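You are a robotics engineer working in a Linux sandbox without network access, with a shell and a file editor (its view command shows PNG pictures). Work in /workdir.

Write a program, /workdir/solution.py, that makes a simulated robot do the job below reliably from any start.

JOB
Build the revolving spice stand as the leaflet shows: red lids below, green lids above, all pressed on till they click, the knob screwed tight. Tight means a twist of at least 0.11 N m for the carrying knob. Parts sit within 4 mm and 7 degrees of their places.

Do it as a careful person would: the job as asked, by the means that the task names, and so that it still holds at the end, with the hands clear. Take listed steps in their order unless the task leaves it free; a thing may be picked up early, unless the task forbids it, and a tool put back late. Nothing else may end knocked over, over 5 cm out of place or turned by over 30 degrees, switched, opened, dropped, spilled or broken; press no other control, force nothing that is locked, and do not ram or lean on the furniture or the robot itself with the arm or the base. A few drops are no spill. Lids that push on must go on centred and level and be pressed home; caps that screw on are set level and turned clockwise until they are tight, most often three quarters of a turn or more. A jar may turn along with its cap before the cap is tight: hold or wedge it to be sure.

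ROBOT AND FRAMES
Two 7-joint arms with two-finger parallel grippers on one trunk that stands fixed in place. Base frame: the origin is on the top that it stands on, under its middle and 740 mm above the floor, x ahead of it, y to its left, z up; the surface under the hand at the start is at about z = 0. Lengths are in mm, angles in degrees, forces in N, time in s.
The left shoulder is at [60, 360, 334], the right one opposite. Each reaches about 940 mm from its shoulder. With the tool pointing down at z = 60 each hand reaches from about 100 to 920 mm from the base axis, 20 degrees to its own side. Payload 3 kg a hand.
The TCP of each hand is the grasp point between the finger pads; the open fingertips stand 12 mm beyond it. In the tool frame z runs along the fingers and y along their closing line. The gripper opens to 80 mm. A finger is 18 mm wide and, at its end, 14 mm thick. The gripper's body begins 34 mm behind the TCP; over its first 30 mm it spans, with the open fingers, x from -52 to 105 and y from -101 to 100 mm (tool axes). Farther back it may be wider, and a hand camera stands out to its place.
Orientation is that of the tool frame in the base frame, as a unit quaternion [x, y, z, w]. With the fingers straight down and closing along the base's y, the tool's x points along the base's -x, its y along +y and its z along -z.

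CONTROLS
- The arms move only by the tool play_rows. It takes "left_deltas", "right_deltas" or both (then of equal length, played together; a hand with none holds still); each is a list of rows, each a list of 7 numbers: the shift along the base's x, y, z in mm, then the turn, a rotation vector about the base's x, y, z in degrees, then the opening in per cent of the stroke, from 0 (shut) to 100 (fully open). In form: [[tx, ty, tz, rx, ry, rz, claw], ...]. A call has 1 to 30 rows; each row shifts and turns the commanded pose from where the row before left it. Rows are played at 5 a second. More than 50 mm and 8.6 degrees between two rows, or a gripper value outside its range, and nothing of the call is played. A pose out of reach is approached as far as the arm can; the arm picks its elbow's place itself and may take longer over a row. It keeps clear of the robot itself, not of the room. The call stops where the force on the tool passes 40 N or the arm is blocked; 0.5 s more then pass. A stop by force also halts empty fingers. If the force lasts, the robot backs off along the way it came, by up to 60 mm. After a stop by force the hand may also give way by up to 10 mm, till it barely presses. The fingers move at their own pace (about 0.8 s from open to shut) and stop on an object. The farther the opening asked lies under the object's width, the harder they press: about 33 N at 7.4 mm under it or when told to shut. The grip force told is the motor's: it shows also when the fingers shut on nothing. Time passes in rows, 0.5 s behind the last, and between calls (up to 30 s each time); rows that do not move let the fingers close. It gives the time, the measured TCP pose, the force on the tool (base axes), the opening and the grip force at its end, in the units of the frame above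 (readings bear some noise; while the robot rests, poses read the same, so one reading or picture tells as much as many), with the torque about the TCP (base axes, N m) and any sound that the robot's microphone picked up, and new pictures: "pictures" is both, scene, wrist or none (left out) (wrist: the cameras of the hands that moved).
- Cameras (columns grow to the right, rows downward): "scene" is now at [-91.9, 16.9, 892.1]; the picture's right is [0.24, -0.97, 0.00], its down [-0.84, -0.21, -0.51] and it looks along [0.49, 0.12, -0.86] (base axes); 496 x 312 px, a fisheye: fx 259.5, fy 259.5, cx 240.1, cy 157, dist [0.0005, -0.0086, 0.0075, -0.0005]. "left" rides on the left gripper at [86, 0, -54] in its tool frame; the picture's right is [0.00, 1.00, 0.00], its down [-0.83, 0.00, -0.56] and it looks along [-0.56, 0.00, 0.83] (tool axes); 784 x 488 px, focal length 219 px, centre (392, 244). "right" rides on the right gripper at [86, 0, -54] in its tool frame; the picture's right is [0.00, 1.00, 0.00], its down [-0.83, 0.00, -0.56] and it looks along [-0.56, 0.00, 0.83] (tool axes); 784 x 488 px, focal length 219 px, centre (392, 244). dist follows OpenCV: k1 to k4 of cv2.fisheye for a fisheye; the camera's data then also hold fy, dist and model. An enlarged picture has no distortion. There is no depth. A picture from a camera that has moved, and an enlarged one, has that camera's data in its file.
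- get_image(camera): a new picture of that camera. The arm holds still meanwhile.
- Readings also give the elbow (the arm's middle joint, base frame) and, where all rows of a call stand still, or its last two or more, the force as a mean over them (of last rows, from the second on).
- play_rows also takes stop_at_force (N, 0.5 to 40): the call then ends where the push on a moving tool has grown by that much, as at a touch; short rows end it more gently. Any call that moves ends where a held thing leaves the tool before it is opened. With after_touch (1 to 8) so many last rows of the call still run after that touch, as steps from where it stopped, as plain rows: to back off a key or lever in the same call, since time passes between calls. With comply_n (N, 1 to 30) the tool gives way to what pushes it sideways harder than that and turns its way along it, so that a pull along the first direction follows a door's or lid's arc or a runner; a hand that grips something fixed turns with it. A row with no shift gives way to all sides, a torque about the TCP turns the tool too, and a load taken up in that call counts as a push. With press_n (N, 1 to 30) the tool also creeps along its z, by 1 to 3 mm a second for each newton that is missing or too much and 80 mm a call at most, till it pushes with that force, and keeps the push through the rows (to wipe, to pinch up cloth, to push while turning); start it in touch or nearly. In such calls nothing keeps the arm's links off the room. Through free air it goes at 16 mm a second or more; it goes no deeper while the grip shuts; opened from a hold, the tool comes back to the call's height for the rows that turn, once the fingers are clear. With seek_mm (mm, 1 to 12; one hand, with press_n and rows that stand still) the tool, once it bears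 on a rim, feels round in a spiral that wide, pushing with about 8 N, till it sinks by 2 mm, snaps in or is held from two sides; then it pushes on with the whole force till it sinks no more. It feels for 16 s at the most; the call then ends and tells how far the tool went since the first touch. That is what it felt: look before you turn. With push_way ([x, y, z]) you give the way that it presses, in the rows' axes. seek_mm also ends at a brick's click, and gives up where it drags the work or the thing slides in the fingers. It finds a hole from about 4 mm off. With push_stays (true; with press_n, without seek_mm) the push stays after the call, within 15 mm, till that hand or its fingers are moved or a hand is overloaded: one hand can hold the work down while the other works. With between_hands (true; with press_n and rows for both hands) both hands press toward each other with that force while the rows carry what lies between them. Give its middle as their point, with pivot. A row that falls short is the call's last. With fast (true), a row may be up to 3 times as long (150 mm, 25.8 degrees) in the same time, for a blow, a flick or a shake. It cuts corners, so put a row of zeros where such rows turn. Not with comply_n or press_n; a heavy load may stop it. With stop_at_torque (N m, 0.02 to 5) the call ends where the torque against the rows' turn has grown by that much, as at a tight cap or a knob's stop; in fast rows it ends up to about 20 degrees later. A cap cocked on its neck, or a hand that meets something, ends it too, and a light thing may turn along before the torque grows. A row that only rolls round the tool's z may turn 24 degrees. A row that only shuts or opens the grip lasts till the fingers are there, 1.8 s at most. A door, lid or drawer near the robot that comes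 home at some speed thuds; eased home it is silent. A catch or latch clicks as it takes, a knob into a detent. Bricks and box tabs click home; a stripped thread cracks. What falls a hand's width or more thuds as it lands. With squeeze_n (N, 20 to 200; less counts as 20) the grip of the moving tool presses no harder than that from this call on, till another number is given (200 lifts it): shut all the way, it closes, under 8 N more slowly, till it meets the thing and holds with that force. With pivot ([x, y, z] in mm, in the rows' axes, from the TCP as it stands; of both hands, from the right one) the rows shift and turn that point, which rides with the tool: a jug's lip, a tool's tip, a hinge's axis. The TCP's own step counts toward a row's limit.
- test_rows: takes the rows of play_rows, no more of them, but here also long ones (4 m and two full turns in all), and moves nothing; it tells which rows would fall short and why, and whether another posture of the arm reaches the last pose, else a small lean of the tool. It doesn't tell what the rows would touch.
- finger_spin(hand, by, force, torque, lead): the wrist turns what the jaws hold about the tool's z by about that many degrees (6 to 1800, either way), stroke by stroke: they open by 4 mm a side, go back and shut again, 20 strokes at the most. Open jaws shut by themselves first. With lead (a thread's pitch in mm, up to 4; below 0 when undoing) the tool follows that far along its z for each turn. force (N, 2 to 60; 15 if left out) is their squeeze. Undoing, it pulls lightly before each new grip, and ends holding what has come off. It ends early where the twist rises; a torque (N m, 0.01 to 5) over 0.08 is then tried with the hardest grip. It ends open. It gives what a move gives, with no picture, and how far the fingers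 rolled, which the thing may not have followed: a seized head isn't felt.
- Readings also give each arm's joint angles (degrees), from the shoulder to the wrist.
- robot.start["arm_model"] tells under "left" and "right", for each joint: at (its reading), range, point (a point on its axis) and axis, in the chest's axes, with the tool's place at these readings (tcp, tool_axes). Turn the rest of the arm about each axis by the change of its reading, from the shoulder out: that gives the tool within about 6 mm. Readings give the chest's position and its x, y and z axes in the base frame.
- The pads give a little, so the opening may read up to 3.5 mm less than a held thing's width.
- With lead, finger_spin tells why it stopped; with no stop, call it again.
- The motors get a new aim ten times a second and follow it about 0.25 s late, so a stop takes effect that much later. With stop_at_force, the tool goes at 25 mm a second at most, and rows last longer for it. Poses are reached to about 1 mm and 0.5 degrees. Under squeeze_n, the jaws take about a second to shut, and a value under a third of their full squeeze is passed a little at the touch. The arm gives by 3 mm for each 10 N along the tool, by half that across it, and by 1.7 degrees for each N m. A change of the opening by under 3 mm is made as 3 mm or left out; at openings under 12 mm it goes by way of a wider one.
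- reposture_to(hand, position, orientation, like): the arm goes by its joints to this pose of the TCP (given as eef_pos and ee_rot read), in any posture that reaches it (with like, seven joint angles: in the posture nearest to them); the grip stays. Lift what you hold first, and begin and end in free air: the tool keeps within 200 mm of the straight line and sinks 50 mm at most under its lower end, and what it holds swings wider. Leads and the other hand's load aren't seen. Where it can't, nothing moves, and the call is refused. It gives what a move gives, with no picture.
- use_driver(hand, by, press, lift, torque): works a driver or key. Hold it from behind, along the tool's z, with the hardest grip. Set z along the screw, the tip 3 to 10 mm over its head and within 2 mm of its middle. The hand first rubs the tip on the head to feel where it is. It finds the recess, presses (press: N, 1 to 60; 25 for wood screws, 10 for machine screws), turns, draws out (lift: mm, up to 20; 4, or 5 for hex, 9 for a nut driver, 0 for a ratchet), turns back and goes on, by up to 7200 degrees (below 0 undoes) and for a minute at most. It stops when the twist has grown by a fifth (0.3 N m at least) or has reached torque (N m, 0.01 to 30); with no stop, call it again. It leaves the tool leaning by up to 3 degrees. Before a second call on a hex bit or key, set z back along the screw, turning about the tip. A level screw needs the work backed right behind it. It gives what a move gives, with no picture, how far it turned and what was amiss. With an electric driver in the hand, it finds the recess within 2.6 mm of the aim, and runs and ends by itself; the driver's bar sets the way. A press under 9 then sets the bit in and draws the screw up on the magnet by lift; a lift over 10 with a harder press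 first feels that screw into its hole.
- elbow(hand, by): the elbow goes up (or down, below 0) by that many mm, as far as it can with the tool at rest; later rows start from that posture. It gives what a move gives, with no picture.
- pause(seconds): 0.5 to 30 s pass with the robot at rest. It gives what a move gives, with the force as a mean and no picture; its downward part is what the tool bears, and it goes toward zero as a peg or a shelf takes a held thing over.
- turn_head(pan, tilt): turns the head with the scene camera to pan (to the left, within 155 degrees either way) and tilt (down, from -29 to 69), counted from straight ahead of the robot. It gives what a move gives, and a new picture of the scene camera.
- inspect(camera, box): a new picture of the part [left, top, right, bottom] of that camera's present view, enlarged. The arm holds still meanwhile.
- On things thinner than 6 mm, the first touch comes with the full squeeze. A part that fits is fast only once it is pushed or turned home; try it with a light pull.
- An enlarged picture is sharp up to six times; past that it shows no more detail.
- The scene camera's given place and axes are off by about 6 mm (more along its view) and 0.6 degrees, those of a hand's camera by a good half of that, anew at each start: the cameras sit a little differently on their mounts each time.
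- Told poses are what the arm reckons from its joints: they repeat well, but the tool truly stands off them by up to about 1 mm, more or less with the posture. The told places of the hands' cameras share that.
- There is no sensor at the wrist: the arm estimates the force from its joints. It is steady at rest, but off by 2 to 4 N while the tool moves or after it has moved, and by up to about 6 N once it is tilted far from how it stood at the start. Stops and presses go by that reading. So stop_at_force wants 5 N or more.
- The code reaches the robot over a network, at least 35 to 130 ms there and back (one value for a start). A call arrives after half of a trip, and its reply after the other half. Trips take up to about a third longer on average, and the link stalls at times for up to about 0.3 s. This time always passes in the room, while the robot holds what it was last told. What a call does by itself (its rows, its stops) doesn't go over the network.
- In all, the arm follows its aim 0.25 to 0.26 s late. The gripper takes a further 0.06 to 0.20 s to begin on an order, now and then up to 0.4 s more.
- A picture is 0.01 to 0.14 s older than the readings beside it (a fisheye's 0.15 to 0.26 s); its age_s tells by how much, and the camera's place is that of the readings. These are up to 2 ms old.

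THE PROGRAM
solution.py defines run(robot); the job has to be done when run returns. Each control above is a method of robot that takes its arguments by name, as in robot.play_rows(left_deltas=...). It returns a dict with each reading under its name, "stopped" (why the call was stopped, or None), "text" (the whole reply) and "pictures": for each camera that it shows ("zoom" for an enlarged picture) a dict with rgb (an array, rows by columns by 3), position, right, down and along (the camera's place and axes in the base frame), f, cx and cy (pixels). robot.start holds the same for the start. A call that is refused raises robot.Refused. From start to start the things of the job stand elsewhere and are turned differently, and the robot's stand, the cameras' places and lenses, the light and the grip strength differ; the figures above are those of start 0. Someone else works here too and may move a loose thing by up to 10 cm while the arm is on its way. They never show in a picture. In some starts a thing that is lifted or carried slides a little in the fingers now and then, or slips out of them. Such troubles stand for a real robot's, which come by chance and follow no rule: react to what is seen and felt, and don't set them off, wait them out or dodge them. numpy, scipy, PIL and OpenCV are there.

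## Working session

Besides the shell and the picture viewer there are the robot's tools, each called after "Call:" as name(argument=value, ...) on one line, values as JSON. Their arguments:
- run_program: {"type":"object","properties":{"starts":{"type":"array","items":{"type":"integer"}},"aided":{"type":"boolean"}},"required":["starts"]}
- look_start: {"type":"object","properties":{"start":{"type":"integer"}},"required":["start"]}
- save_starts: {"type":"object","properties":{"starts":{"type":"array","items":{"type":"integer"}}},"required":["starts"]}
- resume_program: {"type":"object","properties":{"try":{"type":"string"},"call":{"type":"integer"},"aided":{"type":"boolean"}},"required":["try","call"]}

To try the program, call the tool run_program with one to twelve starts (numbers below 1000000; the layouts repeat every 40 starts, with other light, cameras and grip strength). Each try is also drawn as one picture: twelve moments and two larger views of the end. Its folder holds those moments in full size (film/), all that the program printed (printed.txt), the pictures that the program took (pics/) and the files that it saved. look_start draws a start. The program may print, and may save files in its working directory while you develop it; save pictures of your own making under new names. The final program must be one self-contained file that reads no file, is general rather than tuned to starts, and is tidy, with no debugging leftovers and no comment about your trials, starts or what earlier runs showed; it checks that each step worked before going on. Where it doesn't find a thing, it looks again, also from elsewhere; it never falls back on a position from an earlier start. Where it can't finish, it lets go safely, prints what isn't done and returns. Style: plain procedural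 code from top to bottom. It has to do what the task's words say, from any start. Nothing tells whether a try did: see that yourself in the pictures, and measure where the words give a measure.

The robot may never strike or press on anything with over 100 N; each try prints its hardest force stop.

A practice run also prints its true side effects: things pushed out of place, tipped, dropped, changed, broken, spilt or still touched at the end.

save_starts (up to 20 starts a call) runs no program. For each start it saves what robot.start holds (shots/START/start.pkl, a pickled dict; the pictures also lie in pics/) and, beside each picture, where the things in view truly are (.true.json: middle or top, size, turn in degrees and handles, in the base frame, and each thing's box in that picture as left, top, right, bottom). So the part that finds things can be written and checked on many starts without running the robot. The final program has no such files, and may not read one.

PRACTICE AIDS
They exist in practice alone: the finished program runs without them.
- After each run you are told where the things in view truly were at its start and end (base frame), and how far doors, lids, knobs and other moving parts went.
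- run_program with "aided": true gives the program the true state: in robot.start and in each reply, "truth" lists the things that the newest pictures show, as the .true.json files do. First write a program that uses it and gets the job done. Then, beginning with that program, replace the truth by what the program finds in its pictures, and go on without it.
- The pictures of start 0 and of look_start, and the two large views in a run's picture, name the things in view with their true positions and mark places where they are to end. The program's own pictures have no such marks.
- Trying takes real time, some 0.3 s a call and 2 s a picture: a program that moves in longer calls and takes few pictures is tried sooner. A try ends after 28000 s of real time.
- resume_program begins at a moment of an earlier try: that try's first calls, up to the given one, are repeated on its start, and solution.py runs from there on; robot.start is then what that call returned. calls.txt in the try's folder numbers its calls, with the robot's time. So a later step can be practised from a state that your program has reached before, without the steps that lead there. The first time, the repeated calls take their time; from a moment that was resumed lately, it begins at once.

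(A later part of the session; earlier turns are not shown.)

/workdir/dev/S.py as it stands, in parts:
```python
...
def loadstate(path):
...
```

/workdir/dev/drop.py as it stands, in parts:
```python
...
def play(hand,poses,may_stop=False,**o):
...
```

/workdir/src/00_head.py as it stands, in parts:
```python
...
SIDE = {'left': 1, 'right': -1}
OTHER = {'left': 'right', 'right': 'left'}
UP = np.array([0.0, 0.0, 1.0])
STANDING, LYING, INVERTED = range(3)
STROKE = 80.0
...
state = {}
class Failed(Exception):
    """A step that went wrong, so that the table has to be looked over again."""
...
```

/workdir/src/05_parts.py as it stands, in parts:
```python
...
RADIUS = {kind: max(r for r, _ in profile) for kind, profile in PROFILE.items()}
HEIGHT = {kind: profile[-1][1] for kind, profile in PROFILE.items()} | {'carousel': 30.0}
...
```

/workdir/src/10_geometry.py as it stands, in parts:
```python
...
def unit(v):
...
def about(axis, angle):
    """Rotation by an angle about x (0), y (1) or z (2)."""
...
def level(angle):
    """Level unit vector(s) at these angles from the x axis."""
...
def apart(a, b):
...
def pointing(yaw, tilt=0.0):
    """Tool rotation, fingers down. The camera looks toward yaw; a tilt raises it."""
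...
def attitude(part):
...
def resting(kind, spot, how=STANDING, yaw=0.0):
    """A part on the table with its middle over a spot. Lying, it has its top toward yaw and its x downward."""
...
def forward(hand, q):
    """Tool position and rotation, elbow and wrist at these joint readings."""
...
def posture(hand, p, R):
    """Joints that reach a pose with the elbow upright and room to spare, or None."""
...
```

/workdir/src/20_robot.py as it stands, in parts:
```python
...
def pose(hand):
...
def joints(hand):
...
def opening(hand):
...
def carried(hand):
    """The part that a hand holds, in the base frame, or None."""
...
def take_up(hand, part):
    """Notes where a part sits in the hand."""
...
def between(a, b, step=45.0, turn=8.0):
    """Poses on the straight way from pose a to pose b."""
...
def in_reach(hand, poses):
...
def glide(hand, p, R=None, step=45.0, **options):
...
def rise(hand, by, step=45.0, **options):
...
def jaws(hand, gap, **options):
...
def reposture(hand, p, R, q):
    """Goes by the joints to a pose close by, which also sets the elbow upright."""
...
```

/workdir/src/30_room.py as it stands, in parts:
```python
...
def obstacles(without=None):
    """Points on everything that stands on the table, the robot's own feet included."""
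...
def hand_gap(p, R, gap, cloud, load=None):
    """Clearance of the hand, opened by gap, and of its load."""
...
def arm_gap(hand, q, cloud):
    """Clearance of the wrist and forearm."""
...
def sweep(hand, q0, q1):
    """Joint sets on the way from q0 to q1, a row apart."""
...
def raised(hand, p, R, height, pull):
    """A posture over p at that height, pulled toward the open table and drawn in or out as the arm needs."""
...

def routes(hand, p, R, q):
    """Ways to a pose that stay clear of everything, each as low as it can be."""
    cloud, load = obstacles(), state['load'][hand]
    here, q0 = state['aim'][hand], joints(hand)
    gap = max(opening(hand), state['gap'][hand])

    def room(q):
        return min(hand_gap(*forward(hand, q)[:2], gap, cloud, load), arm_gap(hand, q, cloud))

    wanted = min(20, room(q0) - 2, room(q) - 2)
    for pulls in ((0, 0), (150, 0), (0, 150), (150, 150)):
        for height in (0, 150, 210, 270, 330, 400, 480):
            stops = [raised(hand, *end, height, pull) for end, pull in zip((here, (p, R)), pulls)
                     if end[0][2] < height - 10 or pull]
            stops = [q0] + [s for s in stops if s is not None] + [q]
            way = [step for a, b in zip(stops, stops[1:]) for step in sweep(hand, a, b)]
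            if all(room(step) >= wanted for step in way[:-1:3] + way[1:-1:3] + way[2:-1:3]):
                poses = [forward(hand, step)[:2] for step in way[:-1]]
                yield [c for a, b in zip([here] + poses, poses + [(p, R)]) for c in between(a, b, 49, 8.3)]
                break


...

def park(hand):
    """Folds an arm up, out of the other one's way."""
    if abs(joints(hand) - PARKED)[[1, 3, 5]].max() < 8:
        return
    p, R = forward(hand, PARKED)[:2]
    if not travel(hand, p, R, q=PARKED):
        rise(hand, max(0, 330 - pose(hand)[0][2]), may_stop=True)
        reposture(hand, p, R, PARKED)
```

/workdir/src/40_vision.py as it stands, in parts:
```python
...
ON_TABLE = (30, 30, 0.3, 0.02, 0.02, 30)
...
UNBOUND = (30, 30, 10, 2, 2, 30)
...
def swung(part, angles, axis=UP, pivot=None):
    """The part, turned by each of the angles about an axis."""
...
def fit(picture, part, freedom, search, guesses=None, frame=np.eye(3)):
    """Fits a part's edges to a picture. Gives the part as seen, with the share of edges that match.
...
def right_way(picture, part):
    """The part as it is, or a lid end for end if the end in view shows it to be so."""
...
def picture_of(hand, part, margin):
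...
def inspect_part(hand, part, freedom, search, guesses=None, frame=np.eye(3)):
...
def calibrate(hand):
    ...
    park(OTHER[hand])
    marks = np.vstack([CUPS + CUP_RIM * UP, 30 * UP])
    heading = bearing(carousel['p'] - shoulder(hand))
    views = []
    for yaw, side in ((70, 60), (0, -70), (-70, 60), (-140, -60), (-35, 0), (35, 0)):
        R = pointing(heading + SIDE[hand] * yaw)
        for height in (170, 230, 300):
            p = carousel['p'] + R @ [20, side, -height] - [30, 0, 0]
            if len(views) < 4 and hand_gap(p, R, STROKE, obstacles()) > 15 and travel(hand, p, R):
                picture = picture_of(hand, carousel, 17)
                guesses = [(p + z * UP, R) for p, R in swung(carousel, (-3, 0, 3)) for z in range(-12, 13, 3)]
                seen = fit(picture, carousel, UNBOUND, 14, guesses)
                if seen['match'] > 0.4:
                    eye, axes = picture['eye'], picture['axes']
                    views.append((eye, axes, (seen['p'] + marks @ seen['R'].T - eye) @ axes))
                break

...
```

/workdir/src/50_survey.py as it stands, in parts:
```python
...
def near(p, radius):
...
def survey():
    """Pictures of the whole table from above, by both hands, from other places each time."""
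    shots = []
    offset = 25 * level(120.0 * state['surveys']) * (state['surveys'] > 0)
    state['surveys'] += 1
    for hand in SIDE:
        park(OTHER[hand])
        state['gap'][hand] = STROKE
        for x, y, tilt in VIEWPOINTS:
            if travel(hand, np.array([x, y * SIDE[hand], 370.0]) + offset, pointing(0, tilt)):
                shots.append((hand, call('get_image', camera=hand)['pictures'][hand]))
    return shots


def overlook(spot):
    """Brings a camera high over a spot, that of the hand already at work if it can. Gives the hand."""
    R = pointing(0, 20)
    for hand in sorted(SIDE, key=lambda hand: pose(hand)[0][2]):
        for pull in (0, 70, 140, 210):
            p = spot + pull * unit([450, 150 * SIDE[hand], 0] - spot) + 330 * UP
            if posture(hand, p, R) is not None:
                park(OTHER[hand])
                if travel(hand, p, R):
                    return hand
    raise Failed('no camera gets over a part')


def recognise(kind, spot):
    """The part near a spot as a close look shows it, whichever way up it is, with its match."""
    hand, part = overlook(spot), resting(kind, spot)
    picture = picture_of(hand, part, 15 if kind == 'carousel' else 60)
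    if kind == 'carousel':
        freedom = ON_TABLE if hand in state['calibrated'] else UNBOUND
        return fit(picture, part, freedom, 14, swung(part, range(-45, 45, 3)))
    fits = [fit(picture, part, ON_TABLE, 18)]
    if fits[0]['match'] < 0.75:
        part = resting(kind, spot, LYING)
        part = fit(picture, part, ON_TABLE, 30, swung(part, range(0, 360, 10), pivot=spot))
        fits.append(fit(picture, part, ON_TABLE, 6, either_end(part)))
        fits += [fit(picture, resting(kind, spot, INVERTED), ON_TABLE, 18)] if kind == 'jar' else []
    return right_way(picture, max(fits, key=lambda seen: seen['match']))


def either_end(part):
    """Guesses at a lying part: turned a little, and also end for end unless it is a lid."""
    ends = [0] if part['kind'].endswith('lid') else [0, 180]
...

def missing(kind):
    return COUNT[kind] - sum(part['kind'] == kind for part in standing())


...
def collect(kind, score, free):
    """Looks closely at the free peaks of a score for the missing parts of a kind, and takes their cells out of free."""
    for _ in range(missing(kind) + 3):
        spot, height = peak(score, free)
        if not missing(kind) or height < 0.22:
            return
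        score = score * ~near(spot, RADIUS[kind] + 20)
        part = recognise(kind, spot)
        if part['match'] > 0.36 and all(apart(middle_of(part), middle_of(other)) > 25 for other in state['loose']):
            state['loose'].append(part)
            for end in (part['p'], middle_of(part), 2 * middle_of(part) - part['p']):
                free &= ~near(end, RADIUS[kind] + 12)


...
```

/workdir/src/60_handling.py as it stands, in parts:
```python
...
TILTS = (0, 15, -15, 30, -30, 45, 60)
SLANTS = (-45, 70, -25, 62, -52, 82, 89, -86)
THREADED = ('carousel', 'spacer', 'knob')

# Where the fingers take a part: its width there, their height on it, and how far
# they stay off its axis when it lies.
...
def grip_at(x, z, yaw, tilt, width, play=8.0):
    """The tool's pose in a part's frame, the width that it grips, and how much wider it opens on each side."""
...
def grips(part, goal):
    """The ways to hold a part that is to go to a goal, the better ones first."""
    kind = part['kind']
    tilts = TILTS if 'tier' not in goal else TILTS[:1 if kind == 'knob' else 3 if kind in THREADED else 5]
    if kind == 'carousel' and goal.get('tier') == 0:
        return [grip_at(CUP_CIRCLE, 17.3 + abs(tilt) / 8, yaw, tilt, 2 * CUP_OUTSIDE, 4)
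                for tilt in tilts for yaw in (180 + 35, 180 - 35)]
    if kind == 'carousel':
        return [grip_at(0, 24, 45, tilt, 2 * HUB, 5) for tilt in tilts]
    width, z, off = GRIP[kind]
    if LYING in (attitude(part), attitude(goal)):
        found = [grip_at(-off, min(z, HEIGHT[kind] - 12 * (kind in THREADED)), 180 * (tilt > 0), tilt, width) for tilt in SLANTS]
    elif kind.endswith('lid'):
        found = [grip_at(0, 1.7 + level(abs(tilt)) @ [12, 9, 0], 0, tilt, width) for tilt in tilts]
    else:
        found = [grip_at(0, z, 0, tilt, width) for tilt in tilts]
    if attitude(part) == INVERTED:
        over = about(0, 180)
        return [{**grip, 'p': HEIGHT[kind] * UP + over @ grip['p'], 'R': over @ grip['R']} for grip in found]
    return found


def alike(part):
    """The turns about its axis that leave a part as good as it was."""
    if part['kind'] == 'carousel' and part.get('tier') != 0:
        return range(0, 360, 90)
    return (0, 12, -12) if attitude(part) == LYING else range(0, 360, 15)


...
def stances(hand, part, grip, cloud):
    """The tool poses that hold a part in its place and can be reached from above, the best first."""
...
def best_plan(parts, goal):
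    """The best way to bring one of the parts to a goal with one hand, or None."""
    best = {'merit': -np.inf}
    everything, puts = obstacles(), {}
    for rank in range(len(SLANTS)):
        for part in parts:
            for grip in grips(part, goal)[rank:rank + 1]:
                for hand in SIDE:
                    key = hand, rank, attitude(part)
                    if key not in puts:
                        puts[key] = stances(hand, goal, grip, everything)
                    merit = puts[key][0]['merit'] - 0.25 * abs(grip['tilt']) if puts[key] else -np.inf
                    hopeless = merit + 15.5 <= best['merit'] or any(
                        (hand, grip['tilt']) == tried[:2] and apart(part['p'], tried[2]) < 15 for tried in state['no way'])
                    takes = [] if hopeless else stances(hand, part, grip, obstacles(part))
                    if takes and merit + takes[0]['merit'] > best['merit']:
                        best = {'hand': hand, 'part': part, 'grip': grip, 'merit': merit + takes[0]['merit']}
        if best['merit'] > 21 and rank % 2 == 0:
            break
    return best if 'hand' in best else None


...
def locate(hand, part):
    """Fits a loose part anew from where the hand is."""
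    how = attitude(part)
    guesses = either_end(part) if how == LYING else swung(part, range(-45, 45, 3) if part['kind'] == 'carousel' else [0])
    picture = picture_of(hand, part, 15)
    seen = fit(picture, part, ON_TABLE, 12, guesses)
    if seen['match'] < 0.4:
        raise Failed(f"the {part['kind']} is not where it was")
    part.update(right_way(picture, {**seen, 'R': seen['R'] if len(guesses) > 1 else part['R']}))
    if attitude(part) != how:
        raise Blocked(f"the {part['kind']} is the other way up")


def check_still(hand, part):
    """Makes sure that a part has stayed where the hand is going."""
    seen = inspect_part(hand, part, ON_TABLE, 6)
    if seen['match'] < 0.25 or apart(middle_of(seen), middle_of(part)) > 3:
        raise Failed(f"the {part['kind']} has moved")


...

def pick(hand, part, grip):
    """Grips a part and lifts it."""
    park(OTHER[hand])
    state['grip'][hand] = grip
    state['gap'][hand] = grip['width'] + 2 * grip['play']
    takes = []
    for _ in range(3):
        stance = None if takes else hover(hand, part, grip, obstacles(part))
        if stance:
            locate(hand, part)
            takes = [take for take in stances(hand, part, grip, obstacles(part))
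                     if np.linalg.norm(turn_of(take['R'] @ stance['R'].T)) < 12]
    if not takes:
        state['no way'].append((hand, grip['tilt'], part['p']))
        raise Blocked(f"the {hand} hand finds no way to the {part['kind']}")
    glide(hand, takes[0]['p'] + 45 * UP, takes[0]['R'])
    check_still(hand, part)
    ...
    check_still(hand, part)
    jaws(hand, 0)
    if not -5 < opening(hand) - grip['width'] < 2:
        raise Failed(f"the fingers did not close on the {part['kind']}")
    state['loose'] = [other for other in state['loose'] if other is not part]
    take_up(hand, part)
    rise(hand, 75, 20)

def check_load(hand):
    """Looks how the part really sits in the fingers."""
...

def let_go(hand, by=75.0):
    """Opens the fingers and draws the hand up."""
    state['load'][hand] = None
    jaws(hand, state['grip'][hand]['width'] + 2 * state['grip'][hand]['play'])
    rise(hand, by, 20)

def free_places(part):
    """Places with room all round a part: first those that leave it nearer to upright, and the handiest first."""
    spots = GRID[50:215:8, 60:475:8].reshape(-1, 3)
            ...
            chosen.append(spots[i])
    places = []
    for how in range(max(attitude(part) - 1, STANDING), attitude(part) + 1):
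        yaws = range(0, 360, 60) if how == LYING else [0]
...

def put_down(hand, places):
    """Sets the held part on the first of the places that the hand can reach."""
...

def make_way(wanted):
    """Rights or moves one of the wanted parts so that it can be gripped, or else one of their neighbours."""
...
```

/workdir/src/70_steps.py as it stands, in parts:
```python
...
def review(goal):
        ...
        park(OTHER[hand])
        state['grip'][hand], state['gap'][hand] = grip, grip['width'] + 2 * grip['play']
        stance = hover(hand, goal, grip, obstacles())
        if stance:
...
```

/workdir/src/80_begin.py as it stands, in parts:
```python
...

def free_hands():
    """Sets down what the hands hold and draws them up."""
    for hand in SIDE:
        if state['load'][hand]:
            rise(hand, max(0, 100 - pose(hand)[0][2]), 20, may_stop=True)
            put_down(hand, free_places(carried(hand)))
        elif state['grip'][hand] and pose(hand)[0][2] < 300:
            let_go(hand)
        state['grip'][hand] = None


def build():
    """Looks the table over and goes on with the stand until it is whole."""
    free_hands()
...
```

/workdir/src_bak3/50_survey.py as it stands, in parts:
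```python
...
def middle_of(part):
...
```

```bash
cd /workdir && python3 - <<'E'
p='src/30_room.py'; s=open(p).read()
old=s[s.index("def routes("):s.index("def park(")]
new='''def routes(hand, p, R, q, margin):
    """Ways to a pose that stay clear of everything, each as low as it can be."""
    cloud, load = obstacles(), state['load'][hand]
    here, q0 = state['aim'][hand], joints(hand)
    gap = max(opening(hand), state['gap'][hand])

    def room(q):
        return min(hand_gap(*forward(hand, q)[:2], gap, cloud, load), arm_gap(hand, q, cloud))

    first, last = room(q0), room(q)
    for pulls in ((0, 0), (150, 0), (0, 150), (150, 150)) if last >= margin else ():
        for height in (0, 150, 210, 270, 330, 400, 480):
            stops = [raised(hand, *end, height, pull) for end, pull in zip((here, (p, R)), pulls)
                     if end[0][2] < height - 10 or pull]
            stops = [q0] + [s for s in stops if s is not None] + [q]
            way = [step for a, b in zip(stops, stops[1:]) for step in sweep(hand, a, b)]
            order = sorted(range(len(way) - 1), key=lambda i: i % 3)
            if all(room(way[i]) >= min(20, first - 2 + 2 * i, last - 6 + 2 * (len(way) - i)) for i in order):
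                poses = [forward(hand, step)[:2] for step in way[:-1]]
                yield [c for a, b in zip([here] + poses, poses + [(p, R)]) for c in between(a, b, 49, 8.3)]
                break


def travel(hand, p, R, then=(), q=None, margin=2.0):
    """Goes round all obstacles to a pose that is clear by margin, if the poses in then can follow.

    Tells whether it did.
    """
    q = posture(hand, p, R) if q is None else q
    for way in () if q is None else routes(hand, p, R, q, margin):
        if in_reach(hand, way + list(then)):
            play(hand, way)
            if abs(joints(hand) - q).max() > 8:
                reposture(hand, p, R, q)
            return True
    return False


'''
s=s.replace(old,new)
open(p,'w').write(s)

p='src/40_vision.py'; s=open(p).read()
s=s.replace("if len(views) < 4 and hand_gap(p, R, STROKE, obstacles()) > 15 and travel(hand, p, R):","if len(views) < 4 and travel(hand, p, R, margin=15):")
open(p,'w').write(s)

p='src/50_survey.py'; s=open(p).read()
s=s.replace("+ offset, pointing(0, tilt)):","+ offset, pointing(0, tilt), margin=15):")
old=s[s.index("def overlook("):s.index("def missing(")]
new='''def overlook(spot):
    """Brings a camera high over a spot, that of the hand already at work if it can. Gives the hand, or None."""
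    R = pointing(0, 20)
    for hand in sorted(SIDE, key=lambda hand: pose(hand)[0][2]):
        for pull in (0, 70, 140, 210):
            p = spot + pull * unit([450, 150 * SIDE[hand], 0] - spot) + 330 * UP
            if posture(hand, p, R) is not None:
                park(OTHER[hand])
                if travel(hand, p, R, margin=25):
                    return hand
    return None


def recognise(hand, kind, spot):
    """The part near a spot as a close look shows it, whichever way up it is, with its match."""
    part = resting(kind, spot)
    picture = picture_of(hand, part, 15 if kind == 'carousel' else 60)
    if kind == 'carousel':
        freedom = ON_TABLE if hand in state['calibrated'] else UNBOUND
        return fit(picture, part, freedom, 14, swung(part, range(-45, 45, 3)))
    fits = [fit(picture, part, ON_TABLE, 18)]
    if fits[0]['match'] < 0.75:
        part = resting(kind, spot, LYING)
        part = fit(picture, part, ON_TABLE, 30, swung(part, range(0, 360, 10), pivot=spot))
        fits += [fit(picture, part, ON_TABLE, 8, swung(part, range(end - 8, end + 9, 2), pivot=middle_of(part)))
                 for end in (0, 180)]
        fits += [fit(picture, resting(kind, spot, INVERTED), ON_TABLE, 18)] if kind == 'jar' else []
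    return right_way(picture, max(fits, key=lambda seen: seen['match']))


'''
s=s.replace(old,new)
s=s.replace('''        score = score * ~near(spot, RADIUS[kind] + 20)
        part = recognise(kind, spot)
        if part['match'] > 0.36 and all(apart(middle_of(part), middle_of(other)) > 25 for other in state['loose']):''','''        score = score * ~near(spot, RADIUS[kind] + 12)
        hand = overlook(spot)
        part = hand and recognise(hand, kind, spot)
        if part and part['match'] > 0.36 and all(apart(middle_of(part), middle_of(other)) > 22 for other in state['loose']):''')
s=s.replace("free &= ~near(end, RADIUS[kind] + 12)","free &= ~near(end, RADIUS[kind] + 8)")
open(p,'w').write(s)

p='src/60_handling.py'; s=open(p).read()
s=s.replace("SLANTS = (-45, 70, -25, 62, -52, 82, 89, -86)","SLANTS = (-45, 70, 62, -52, 82, 89, -86)")
s=s.replace("THREADED = ('carousel', 'spacer', 'knob')\n","THREADED = ('carousel', 'spacer', 'knob')\nMEETING = np.array([430.0, 0.0, 340.0])\n")
old=s[s.index("    if LYING in (attitude(part), attitude(goal)):"):s.index("def alike(")]
new='''    if attitude(part) == LYING:
        z = min(z, HEIGHT[kind] - 12) if kind in THREADED else z
        return [grip_at(-off, z, 180 * (tilt > 0), tilt, width) for tilt in SLANTS]
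    found = [grip_at(0, 1.7 + level(abs(tilt)) @ [12, 9, 0] if kind.endswith('lid') else z, 0, tilt, width) for tilt in tilts]
    if attitude(part) == INVERTED:
        over = about(0, 180)
        return [{**grip, 'p': HEIGHT[kind] * UP + over @ grip['p'], 'R': over @ grip['R']} for grip in found]
    return found


'''
s=s.replace(old,new)
s=s.replace("apart(part['p'], tried[2]) < 15 for tried","apart(middle_of(part), tried[2]) < 15 for tried")
s=s.replace("state['no way'].append((hand, grip['tilt'], part['p']))","state['no way'].append((hand, grip['tilt'], middle_of(part)))")
s=s.replace('''    guesses = either_end(part) if how == LYING else swung(part, range(-45, 45, 3) if part['kind'] == 'carousel' else [0])
''','''    angles = range(-45, 45, 3) if part['kind'] == 'carousel' else range(-9, 10, 3) if how == LYING else [0]
    guesses = swung(part, angles, pivot=middle_of(part))
''')
s=s.replace("    seen = inspect_part(hand, part, ON_TABLE, 6)\n    if seen['match'] < 0.25 or apart(middle_of(seen), middle_of(part)) > 3:","    seen = inspect_part(hand, part, ON_TABLE, 8)\n    if seen['match'] < 0.25 or apart(middle_of(seen), middle_of(part)) > 5.5:")
old=s[s.index("def pick("):s.index("    takes = []\n")]
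new='''def open_for(hand, grip):
    state['grip'][hand], state['gap'][hand] = grip, grip['width'] + 2 * grip['play']


def close_on(hand, part):
    jaws(hand, 0)
    if not -5 < opening(hand) - state['grip'][hand]['width'] < 2:
        raise Failed(f"the fingers did not close on the {part['kind']}")
    take_up(hand, part)


def pick(hand, part, grip):
    """Grips a part and lifts it."""
    park(OTHER[hand])
    open_for(hand, grip)
'''
s=s.replace(old,new)
s=s.replace('''    jaws(hand, 0)
    if not -5 < opening(hand) - grip['width'] < 2:
        raise Failed(f"the fingers did not close on the {part['kind']}")
    state['loose'] = [other for other in state['loose'] if other is not part]
    take_up(hand, part)
''','''    close_on(hand, part)
    state['loose'] = [other for other in state['loose'] if other is not part]
''')
s=s.replace('''def let_go(hand, by=75.0):
    """Opens the fingers and draws the hand up."""''','''def let_go(hand, by=75.0, way=UP):
    """Opens the fingers and draws the hand away."""''')
s=s.replace('''['play'])
    rise(hand, by, 20)''','''['play'])
    glide(hand, state['aim'][hand][0] + by * way, step=20)''')
old=s[s.index("    places = []\n    for how in range("):s.index("def put_down(")]
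new='''    ways = [(INVERTED if attitude(part) == INVERTED else STANDING, 0)]
    ways += [(LYING, yaw) for yaw in range(0, 360, 60) if attitude(part) == LYING]
    return [{**resting(part['kind'], spot, *way), 'may drop': 16} for way in ways for spot in chosen[:8]]


'''
s=s.replace(old,new)
s=s.replace('"""Places with room all round a part: first those that leave it nearer to upright, and the handiest first."""','"""Places on the table with room all round a part, the handiest first. A lying part is to stand if it can."""')
old=s[s.index("def make_way("):]
new='''def turn_over(hand):
    """Passes a part that is held on its head to the other hand, which sets it down the right way up."""
    other, across = OTHER[hand], level(-90.0 * SIDE[hand])
    upright = resting(state['load'][hand]['kind'], MEETING * [1, 1, 0])
    grip = grips(upright, upright)[0]
    if not travel(hand, MEETING, np.stack([UP, np.cross(across, UP), across], 1)):
        raise Failed(f'the {hand} hand finds no way to the {other} one')
    check_load(hand)
    part = carried(hand)
    p = part['p'] + grip['p'][2] * part['R'][:, 2]
    R = np.stack([level(0.0), np.cross(level(0.0), across), -across], 1)
    open_for(other, grip)
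    if not travel(other, p + 70 * across, R, [(p, R)]):
        raise Failed(f'the {other} hand finds no way to the {hand} one')
    glide(other, p, step=15, stop_at_force=9)
    close_on(other, part)
    let_go(hand, 70, -across)
    park(hand)
    put_down(other, free_places(upright))


def make_way(wanted):
    """Rights or moves one of the wanted parts so that it can be gripped, or else one of their neighbours."""
    def distance(part):
        return min(apart(middle_of(part), middle_of(other)) for other in wanted)

    for part in sorted(state['loose'], key=distance):
        places = free_places(part) if distance(part) < RADIUS[part['kind']] + 150 else []
        for i, place in enumerate(places):
            plan = best_plan([part], place)
            if plan:
                pick(plan['hand'], part, plan['grip'])
                if attitude(part) == INVERTED and plan['grip']['tilt'] == 0:
                    return turn_over(plan['hand'])
                return put_down(plan['hand'], places[i:])
    raise Failed(f"no {wanted[0]['kind']} is in reach")
'''
s=s.replace(old,new)
open(p,'w').write(s)

p='src/70_steps.py'; s=open(p).read()
s=s.replace("        state['grip'][hand], state['gap'][hand] = grip, grip['width'] + 2 * grip['play']\n","        open_for(hand, grip)\n")
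s=s.replace('''            jaws(hand, 0)
            take_up(hand, seen)
''','''            close_on(hand, seen)
''')
open(p,'w').write(s)

p='src/80_begin.py'; s=open(p).read()
old=s[s.index("def free_hands("):s.index("def build(")]
new='''def free_hands():
    """Sets down what the hands hold and draws them up."""
    for hand in sorted(SIDE, key=lambda hand: bool(state['load'][hand])):
        if state['load'][hand]:
            park(OTHER[hand])
            rise(hand, max(0, 100 - pose(hand)[0][2]), 20, may_stop=True)
            put_down(hand, free_places(carried(hand)))
        elif state['grip'][hand] and pose(hand)[0][2] < 300:
            let_go(hand)
        state['grip'][hand] = None


'''
s=s.replace(old,new).replace("< 6:","< 8:")
open(p,'w').write(s)
E
cat > dev/c2.py <<'E'
import sys; sys.path.insert(0,'/workdir/dev')
from S import *
loadstate('030_start2/s*[0-9].pkl'); 
for hand in SIDE:
    other,across=OTHER[hand],level(-90.0*SIDE[hand])
    print(hand,posture(hand,MEETING,np.stack([UP,np.cross(across,UP),across],1)))
    for sx in (0.,180.):
        R=np.stack([level(sx),np.cross(level(sx),across),-across],1); print('  ',np.linalg.det(R).round(),[posture(other,MEETING+d*across,R) for d in (10,80)])
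# reach for lying jars on an empty table
state['loose']=[]; state['built']=[]; state['no way']=[]; state['furniture']=np.zeros((0,3)); state['walls']=(800,-750,800); state['axis']=np.array([380.,-200,0])
for x in range(680,100,-80):
    row=''
    for y in range(0,641,80):
        if np.hypot(x-60,y-360)<130 or np.hypot(x,y)<110: row+='   -  '; continue
        ok=''
        for yaw in range(15,360,72):
            part=resting('jar',np.array([x,y,0.]),LYING,yaw); state['loose']=[part]
            c=obstacles(part); ok+='#' if any(stances(h,part,g,c) for g in grips(part,{}) for h in SIDE) else '.'
        row+=ok+' '
    print('%4d'%x,row)
E
time python3 dev/c2.py
```

```text
left None
   1.0 [None, None]
   1.0 [array([ 24.19,  -7.04,  -0.  , 148.04, 109.36,  75.05, -54.  ]), array([ 13.01, -10.83,  -0.  , 152.59, 100.22,  81.99, -52.  ])]
right None
   1.0 [None, None]
   1.0 [array([ 24.19,  -7.04,  -0.  , 148.04, 109.36,  75.05, -54.  ]), array([ 13.01, -10.83,  -0.  , 152.59, 100.22,  81.99, -52.  ])]
 680 ##### ##### ##### ##### ##### ##### ##### ##### ##### 
 600 ##### ##### ##### ##### ##### ##### ##### ##### ##### 
 520 ##### ##### ##### ##### ##### ##### ##### ##### ##### 
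 440 ##### ##### ##### ##### ##### ##### ##### ##### ##### 
 360 ##### ##### ##### ##### ##### ##### ##### ##### ##### 
 280 ##### ##### ##### ##### ##### ##.## ##..# ###.# ##### 
 200 ##### ##### ##### ##### #...# #...# ##... ###.. ##### 
 120 #...# #...# #...# ....#    -     -  .#... ###.. ####. 
real	0m7.405s
user	0m7.324s
sys	0m0.057s
```

```bash
cd /workdir && wc -l src/*.py && cat src/00_head.py src/05_parts.py src/10_geometry.py src/20_robot.py
```

```text
   32 src/00_head.py
   51 src/05_parts.py
  105 src/10_geometry.py
  102 src/20_robot.py
  148 src/30_room.py
  256 src/40_vision.py
  215 src/50_survey.py
  274 src/60_handling.py
  224 src/70_steps.py
   66 src/80_begin.py
 1473 total
"""Builds the revolving spice stand in the order of its leaflet.

Units are mm, degrees and N. A part is a dict with its kind, the middle of its
underside p and its rotation R (z along its axis), both in the base frame.
"""
import cv2
import numpy as np
from scipy import ndimage
from scipy.optimize import least_squares
from scipy.spatial import cKDTree
from scipy.spatial.transform import Rotation

SIDE = {'left': 1, 'right': -1}
OTHER = {'left': 'right', 'right': 'left'}
UP = np.array([0.0, 0.0, 1.0])
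STANDING, LYING, INVERTED = range(3)
STROKE = 80.0
JOINT_RANGE = np.array([[-164, 164], [-99, 99], [-164, 164], [6, 174],
                        [-164, 164], [-33, 179], [-209, 119]], float)
PARKED = np.array([0, -25, 0, 85, 0, 90, -45], float)

state = {}


class Failed(Exception):
    """A step that went wrong, so that the table has to be looked over again."""


class Blocked(Failed):
    """A plan that proved impossible before anything was touched."""


# ------------------------------------------------------------------- parts

# Profiles (radius, height) from the middle of the underside to the middle of the top.
LID = [(0, 0), (22.67, 0), (22.67, 16.5), (21.2, 18), (0, 18)]
PROFILE = {
    'foot': [(0, 0), (67.7, 0), (67.7, 9.3), (66, 11), (0, 11)],
    'rod': [(0, 162), (3.95, 162), (2.96, 163), (0, 163)],
    'carousel': [(0, 0), (81.85, 0), (81.85, 4.2), (0, 4.2)],
    'jar': [(0, 0), (19.7, 0), (21.9, 2.2), (21.9, 56), (18.4, 58), (18.4, 67), (17.45, 68), (0, 68)],
    'red lid': LID,
    'green lid': LID,
    'spacer': [(0, 0), (11.95, 0), (11.95, 70), (0, 70)],
    'knob': [(0, 0), (11.95, 0), (11.95, 52.5), (15.8, 56.3), (15.8, 74.1), (12.7, 77.2), (0, 77.2)],
}
RADIUS = {kind: max(r for r, _ in profile) for kind, profile in PROFILE.items()}
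HEIGHT = {kind: profile[-1][1] for kind, profile in PROFILE.items()} | {'carousel': 30.0}
COUNT = {'carousel': 2, 'red lid': 4, 'green lid': 4, 'knob': 1, 'spacer': 1, 'jar': 8}

CUP_CIRCLE, CUP_OUTSIDE, CUP_INSIDE, CUP_RIM, CUP_FLOOR = 54.0, 26.15, 24.65, 16.0, 4.2
HUB, BORE = 12.95, 4.5
CUPS = CUP_CIRCLE * np.array([[1, 0, 0], [0, 1, 0], [-1, 0, 0], [0, -1, 0]])
ROD_TOP, TIER = 163.0, 100.0

# Height of each part's underside in the lower tier; the upper one stands TIER higher.
SEAT = {'foot': 0.0, 'carousel': 20.0, 'jar': 24.2, 'red lid': 82.0, 'green lid': 82.0, 'spacer': 50.0, 'knob': 50.0}

# The parts as solid cylinders: radius, lowest and highest z, and the x and y of the axis.
PIECES = {kind: [(RADIUS[kind], 0, HEIGHT[kind], 0, 0)] for kind in PROFILE} | {
    'foot': [(68, 0, 11, 0, 0), (21, 11, 20, 0, 0), (4, 20, ROD_TOP, 0, 0)],
    'carousel': [(82, 0, CUP_FLOOR, 0, 0), (HUB, 0, 30, 0, 0), *((CUP_OUTSIDE, 0, CUP_RIM, x, y) for x, y, _ in CUPS)],
    'jar': [(22, 0, 56, 0, 0), (18.4, 56, 68, 0, 0)],
    'rod': [(4, ROD_TOP - 2, ROD_TOP, 0, 0)],
    'knob': [(12, 0, 54, 0, 0), (16, 54, 77, 0, 0)],
}

# Round edges on the parts' tops: radius, middle, reach and step in degrees from the side
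# of the eye, and 1 where the inside is the brighter.
MARKS = {
    'rod': [(3.95, 162 * UP, 180, 6, 1), (2.96, 163 * UP, 180, 6, 1)],
    'spacer': [(11.95, 70 * UP, 85, 3, 1), (BORE, 70 * UP, 180, 12, -1)],
    'jar': [(17.45, 68 * UP, 180, 4, 1), (15.9, 68 * UP, 180, 3, -1), (18.4, 58 * UP, 80, 3, -1), (21.9, 56 * UP, 80, 3, 1)],
    'carousel': [(BORE, 30 * UP, 180, 12, -1), (HUB, 30 * UP, 180, 6, 1)] + [
        (radius, cup + CUP_RIM * UP, 180, 6, sign) for cup in CUPS for radius, sign in ((CUP_OUTSIDE, 1), (CUP_INSIDE, -1))],
}

# Weights on the logarithms of red, green and blue that make a part brighter than its ground.
TINT = {'foot': (-1, -0.2, 0.7), 'knob': (-1, -0.2, 0.7), 'rod': (0.33, 0.33, 0.33),
        'carousel': (0.2, 0.3, 0.5), 'spacer': (-0.3, 0.3, 0.8), 'jar': (-1.2, 0.15, 1.65),
        'red lid': (1, -0.7, -0.3), 'green lid': (-1, 1, 0)}


# ---------------------------------------------------------------- geometry

def unit(v):
    return v / np.maximum(np.linalg.norm(v, axis=-1, keepdims=True), 1e-9)


def about(axis, angle):
    """Rotation by an angle about x (0), y (1) or z (2)."""
    c, s = np.cos(np.radians(angle)), np.sin(np.radians(angle))
    i, j = (axis + 1) % 3, (axis + 2) % 3
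    R = np.eye(3)
    R[i, i], R[i, j], R[j, i], R[j, j] = c, -s, s, c
    return R


def turn_of(R):
    return Rotation.from_matrix(R).as_rotvec(degrees=True)


def turned(vector):
    return Rotation.from_rotvec(vector, degrees=True).as_matrix()


def level(angle):
    """Level unit vector(s) at these angles from the x axis."""
    a = np.radians(angle)
    return np.stack([np.cos(a), np.sin(a), 0 * a], -1)


def bearing(v):
    return np.degrees(np.arctan2(v[..., 1], v[..., 0]))


def lean(axis):
    """Angle of a unit vector from straight up."""
    return np.degrees(np.arccos(np.clip(axis[2], -1, 1)))


def apart(a, b):
    return float(np.linalg.norm((a - b)[:2]))


def pointing(yaw, tilt=0.0):
    """Tool rotation, fingers down. The camera looks toward yaw; a tilt raises it."""
    return about(2, yaw) @ about(1, 180 + tilt)


def attitude(part):
    return round(lean(part['R'][:, 2]) / 90)


def middle_of(part):
    return part['p'] + part['R'][:, 2] * HEIGHT[part['kind']] / 2


def resting(kind, spot, how=STANDING, yaw=0.0):
    """A part on the table with its middle over a spot. Lying, it has its top toward yaw and its x downward."""
    R = about(2, yaw) @ about(1, 85.9 if (kind, how) == ('knob', LYING) else 90 * how)
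    height = HEIGHT[kind] / 2 if how != LYING else 14.5 if kind == 'knob' else RADIUS[kind]
    return {'kind': kind, 'p': spot + height * UP - R[:, 2] * HEIGHT[kind] / 2, 'R': R}


# -------------------------------------------------------------- kinematics

def shoulder(hand):
    return np.array([60.0, 360.0 * SIDE[hand], 334.0])


def forward(hand, q):
    """Tool position and rotation, elbow and wrist at these joint readings."""
    s = -SIDE[hand]
    R = about(2, s * q[0]) @ about(1, q[1]) @ about(2, s * q[2])
    elbow = shoulder(hand) + R @ [82.5, 0, 316]
    R = R @ about(1, q[3])
    wrist = elbow + R @ [-82.5, 0, 384]
    R = R @ about(2, s * q[4]) @ about(1, q[5])
    return wrist + R @ [-88, 0, 207], R @ about(2, s * q[6]), elbow, wrist


def posture(hand, p, R):
    """Joints that reach a pose with the elbow upright and room to spare, or None."""
    s = -SIDE[hand]
    q7 = np.arange(-195.0, 106.0)
    x6 = level(-s * q7) @ R.T
    y6 = np.cross(R[:, 2], x6)
    span = p - 207 * R[:, 2] + 88 * x6 - shoulder(hand)
    length = np.linalg.norm(span, axis=1)
    upper, fore = np.hypot(316, 82.5), np.hypot(384, 82.5)
    at_elbow = np.clip((upper ** 2 + fore ** 2 - length ** 2) / (2 * upper * fore), -1, 1)
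    at_shoulder = np.clip((upper ** 2 + length ** 2 - fore ** 2) / (2 * upper * length), -1, 1)
    q1 = bearing(span)
    q2 = np.arccos(span[:, 2] / length) - np.arccos(at_shoulder) - np.arctan2(82.5, 316)
    q4 = np.pi - np.arccos(at_elbow) + np.arctan2(82.5, 316) + np.arctan2(82.5, 384)
    forearm = level(q1) * np.sin(q2 + q4)[:, None] + UP * np.cos(q2 + q4)[:, None]
    y4 = level(q1 + 90)
    q5 = np.arctan2((np.cross(y4, y6) * forearm).sum(1), (y4 * y6).sum(1))
    q6 = np.arctan2(-(forearm * x6).sum(1), forearm @ R[:, 2])
    q = np.stack([s * q1, *np.degrees([q2, 0 * q2, q4, s * q5, q6]), q7], 1)
    good = ((q > JOINT_RANGE[:, 0] + 3) & (q < JOINT_RANGE[:, 1] - 3)).all(1)
    good &= (length < upper + fore - 15) & (abs(q[:, 0]) < 125) & (abs(q[:, 4]) < 110)
    miss = abs((forearm * y6).sum(1))
    good &= miss < 0.012
    return q[np.where(good, miss + abs(q5) / 30, 1).argmin()] if good.any() else None


# ------------------------------------------------------------- robot calls

def call(control, **arguments):
    reply = getattr(state['robot'], control)(**arguments)
    state['now'].update(reply)
    return reply


def pose(hand):
    now = state['now']
    return (np.array(now[hand + '_eef_pos'], float),
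            Rotation.from_quat(now[hand + '_ee_rot']).as_matrix())


def joints(hand):
    return np.array(state['now'][hand + '_joint angles'], float)


def opening(hand):
    return state['now'][hand + '_opening']


def carried(hand):
    """The part that a hand holds, in the base frame, or None."""
    load = state['load'][hand]
    p, R = pose(hand)
    return load and {**load, 'p': p + R @ load['p'], 'R': R @ load['R']}


def take_up(hand, part):
    """Notes where a part sits in the hand."""
    p, R = pose(hand)
    state['load'][hand] = {'kind': part['kind'], 'p': (part['p'] - p) @ R, 'R': R.T @ part['R']}


def between(a, b, step=45.0, turn=8.0):
    """Poses on the straight way from pose a to pose b."""
    shift, spin = b[0] - a[0], turn_of(b[1] @ a[1].T)
    n = int(np.ceil(max(np.linalg.norm(shift) / step, np.linalg.norm(spin) / turn, 1)))
    return [(a[0] + shift * i / n, turned(spin * i / n) @ a[1]) for i in range(1, n + 1)]


def rows_for(hand, poses):
    """Rows through the poses, in the tenths that the robot plays, and the pose where they end."""
    p, R = state['aim'][hand]
    rows = []
    for next_p, next_R in poses:
        shift, turn = np.round(next_p - p, 1), np.round(turn_of(next_R @ R.T), 1)
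        rows.append([*shift.tolist(), *turn.tolist(), 100 * state['gap'][hand] / STROKE])
        p, R = p + shift, turned(turn) @ R
    return rows, (p, R)


def in_reach(hand, poses):
    stride = int(np.ceil(len(poses) / 30))
    rows = rows_for(hand, poses[::-1][::stride][::-1])[0]
    return 'fall short' not in call('test_rows', **{hand + '_deltas': rows})['text']


def play(hand, poses, may_stop=False, **options):
    """Moves through the poses and gives the last reply."""
    for i in range(0, len(poses), 30):
        rows, end = rows_for(hand, poses[i:i + 30])
        reply = call('play_rows', **{hand + '_deltas': rows}, **options)
        strayed = np.linalg.norm(pose(hand)[0] - end[0]) > 6
        state['aim'][hand] = pose(hand) if reply['stopped'] or strayed or 'press_n' in options else end
        if state['load'][hand] and opening(hand) < state['grip'][hand]['width'] - 8:
            state['load'][hand] = None
            raise Failed(f'the {hand} hand lost its load')
        if not may_stop and (reply['stopped'] or strayed):
            raise Failed(f"the {hand} hand stopped short: {reply['stopped']}")
        if reply['stopped']:
            break
    return reply


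def glide(hand, p, R=None, step=45.0, **options):
    aim = state['aim'][hand]
    return play(hand, between(aim, (p, aim[1] if R is None else R), step), **options)


def rise(hand, by, step=45.0, **options):
    return glide(hand, state['aim'][hand][0] + by * UP, step=step, **options)


def jaws(hand, gap, **options):
    state['gap'][hand] = float(np.clip(gap, 0, STROKE))
    return play(hand, [state['aim'][hand]], **options)


def reposture(hand, p, R, q):
    """Goes by the joints to a pose close by, which also sets the elbow upright."""
    try:
        reply = call('reposture_to', hand=hand, position=p.tolist(), like=q.tolist(),
                     orientation=Rotation.from_matrix(R).as_quat().tolist())
    except state['robot'].Refused:
        return
    state['aim'][hand] = pose(hand) if reply['stopped'] else (p, R)
    if reply['stopped']:
        raise Failed(f"the {hand} hand stopped short: {reply['stopped']}")
```

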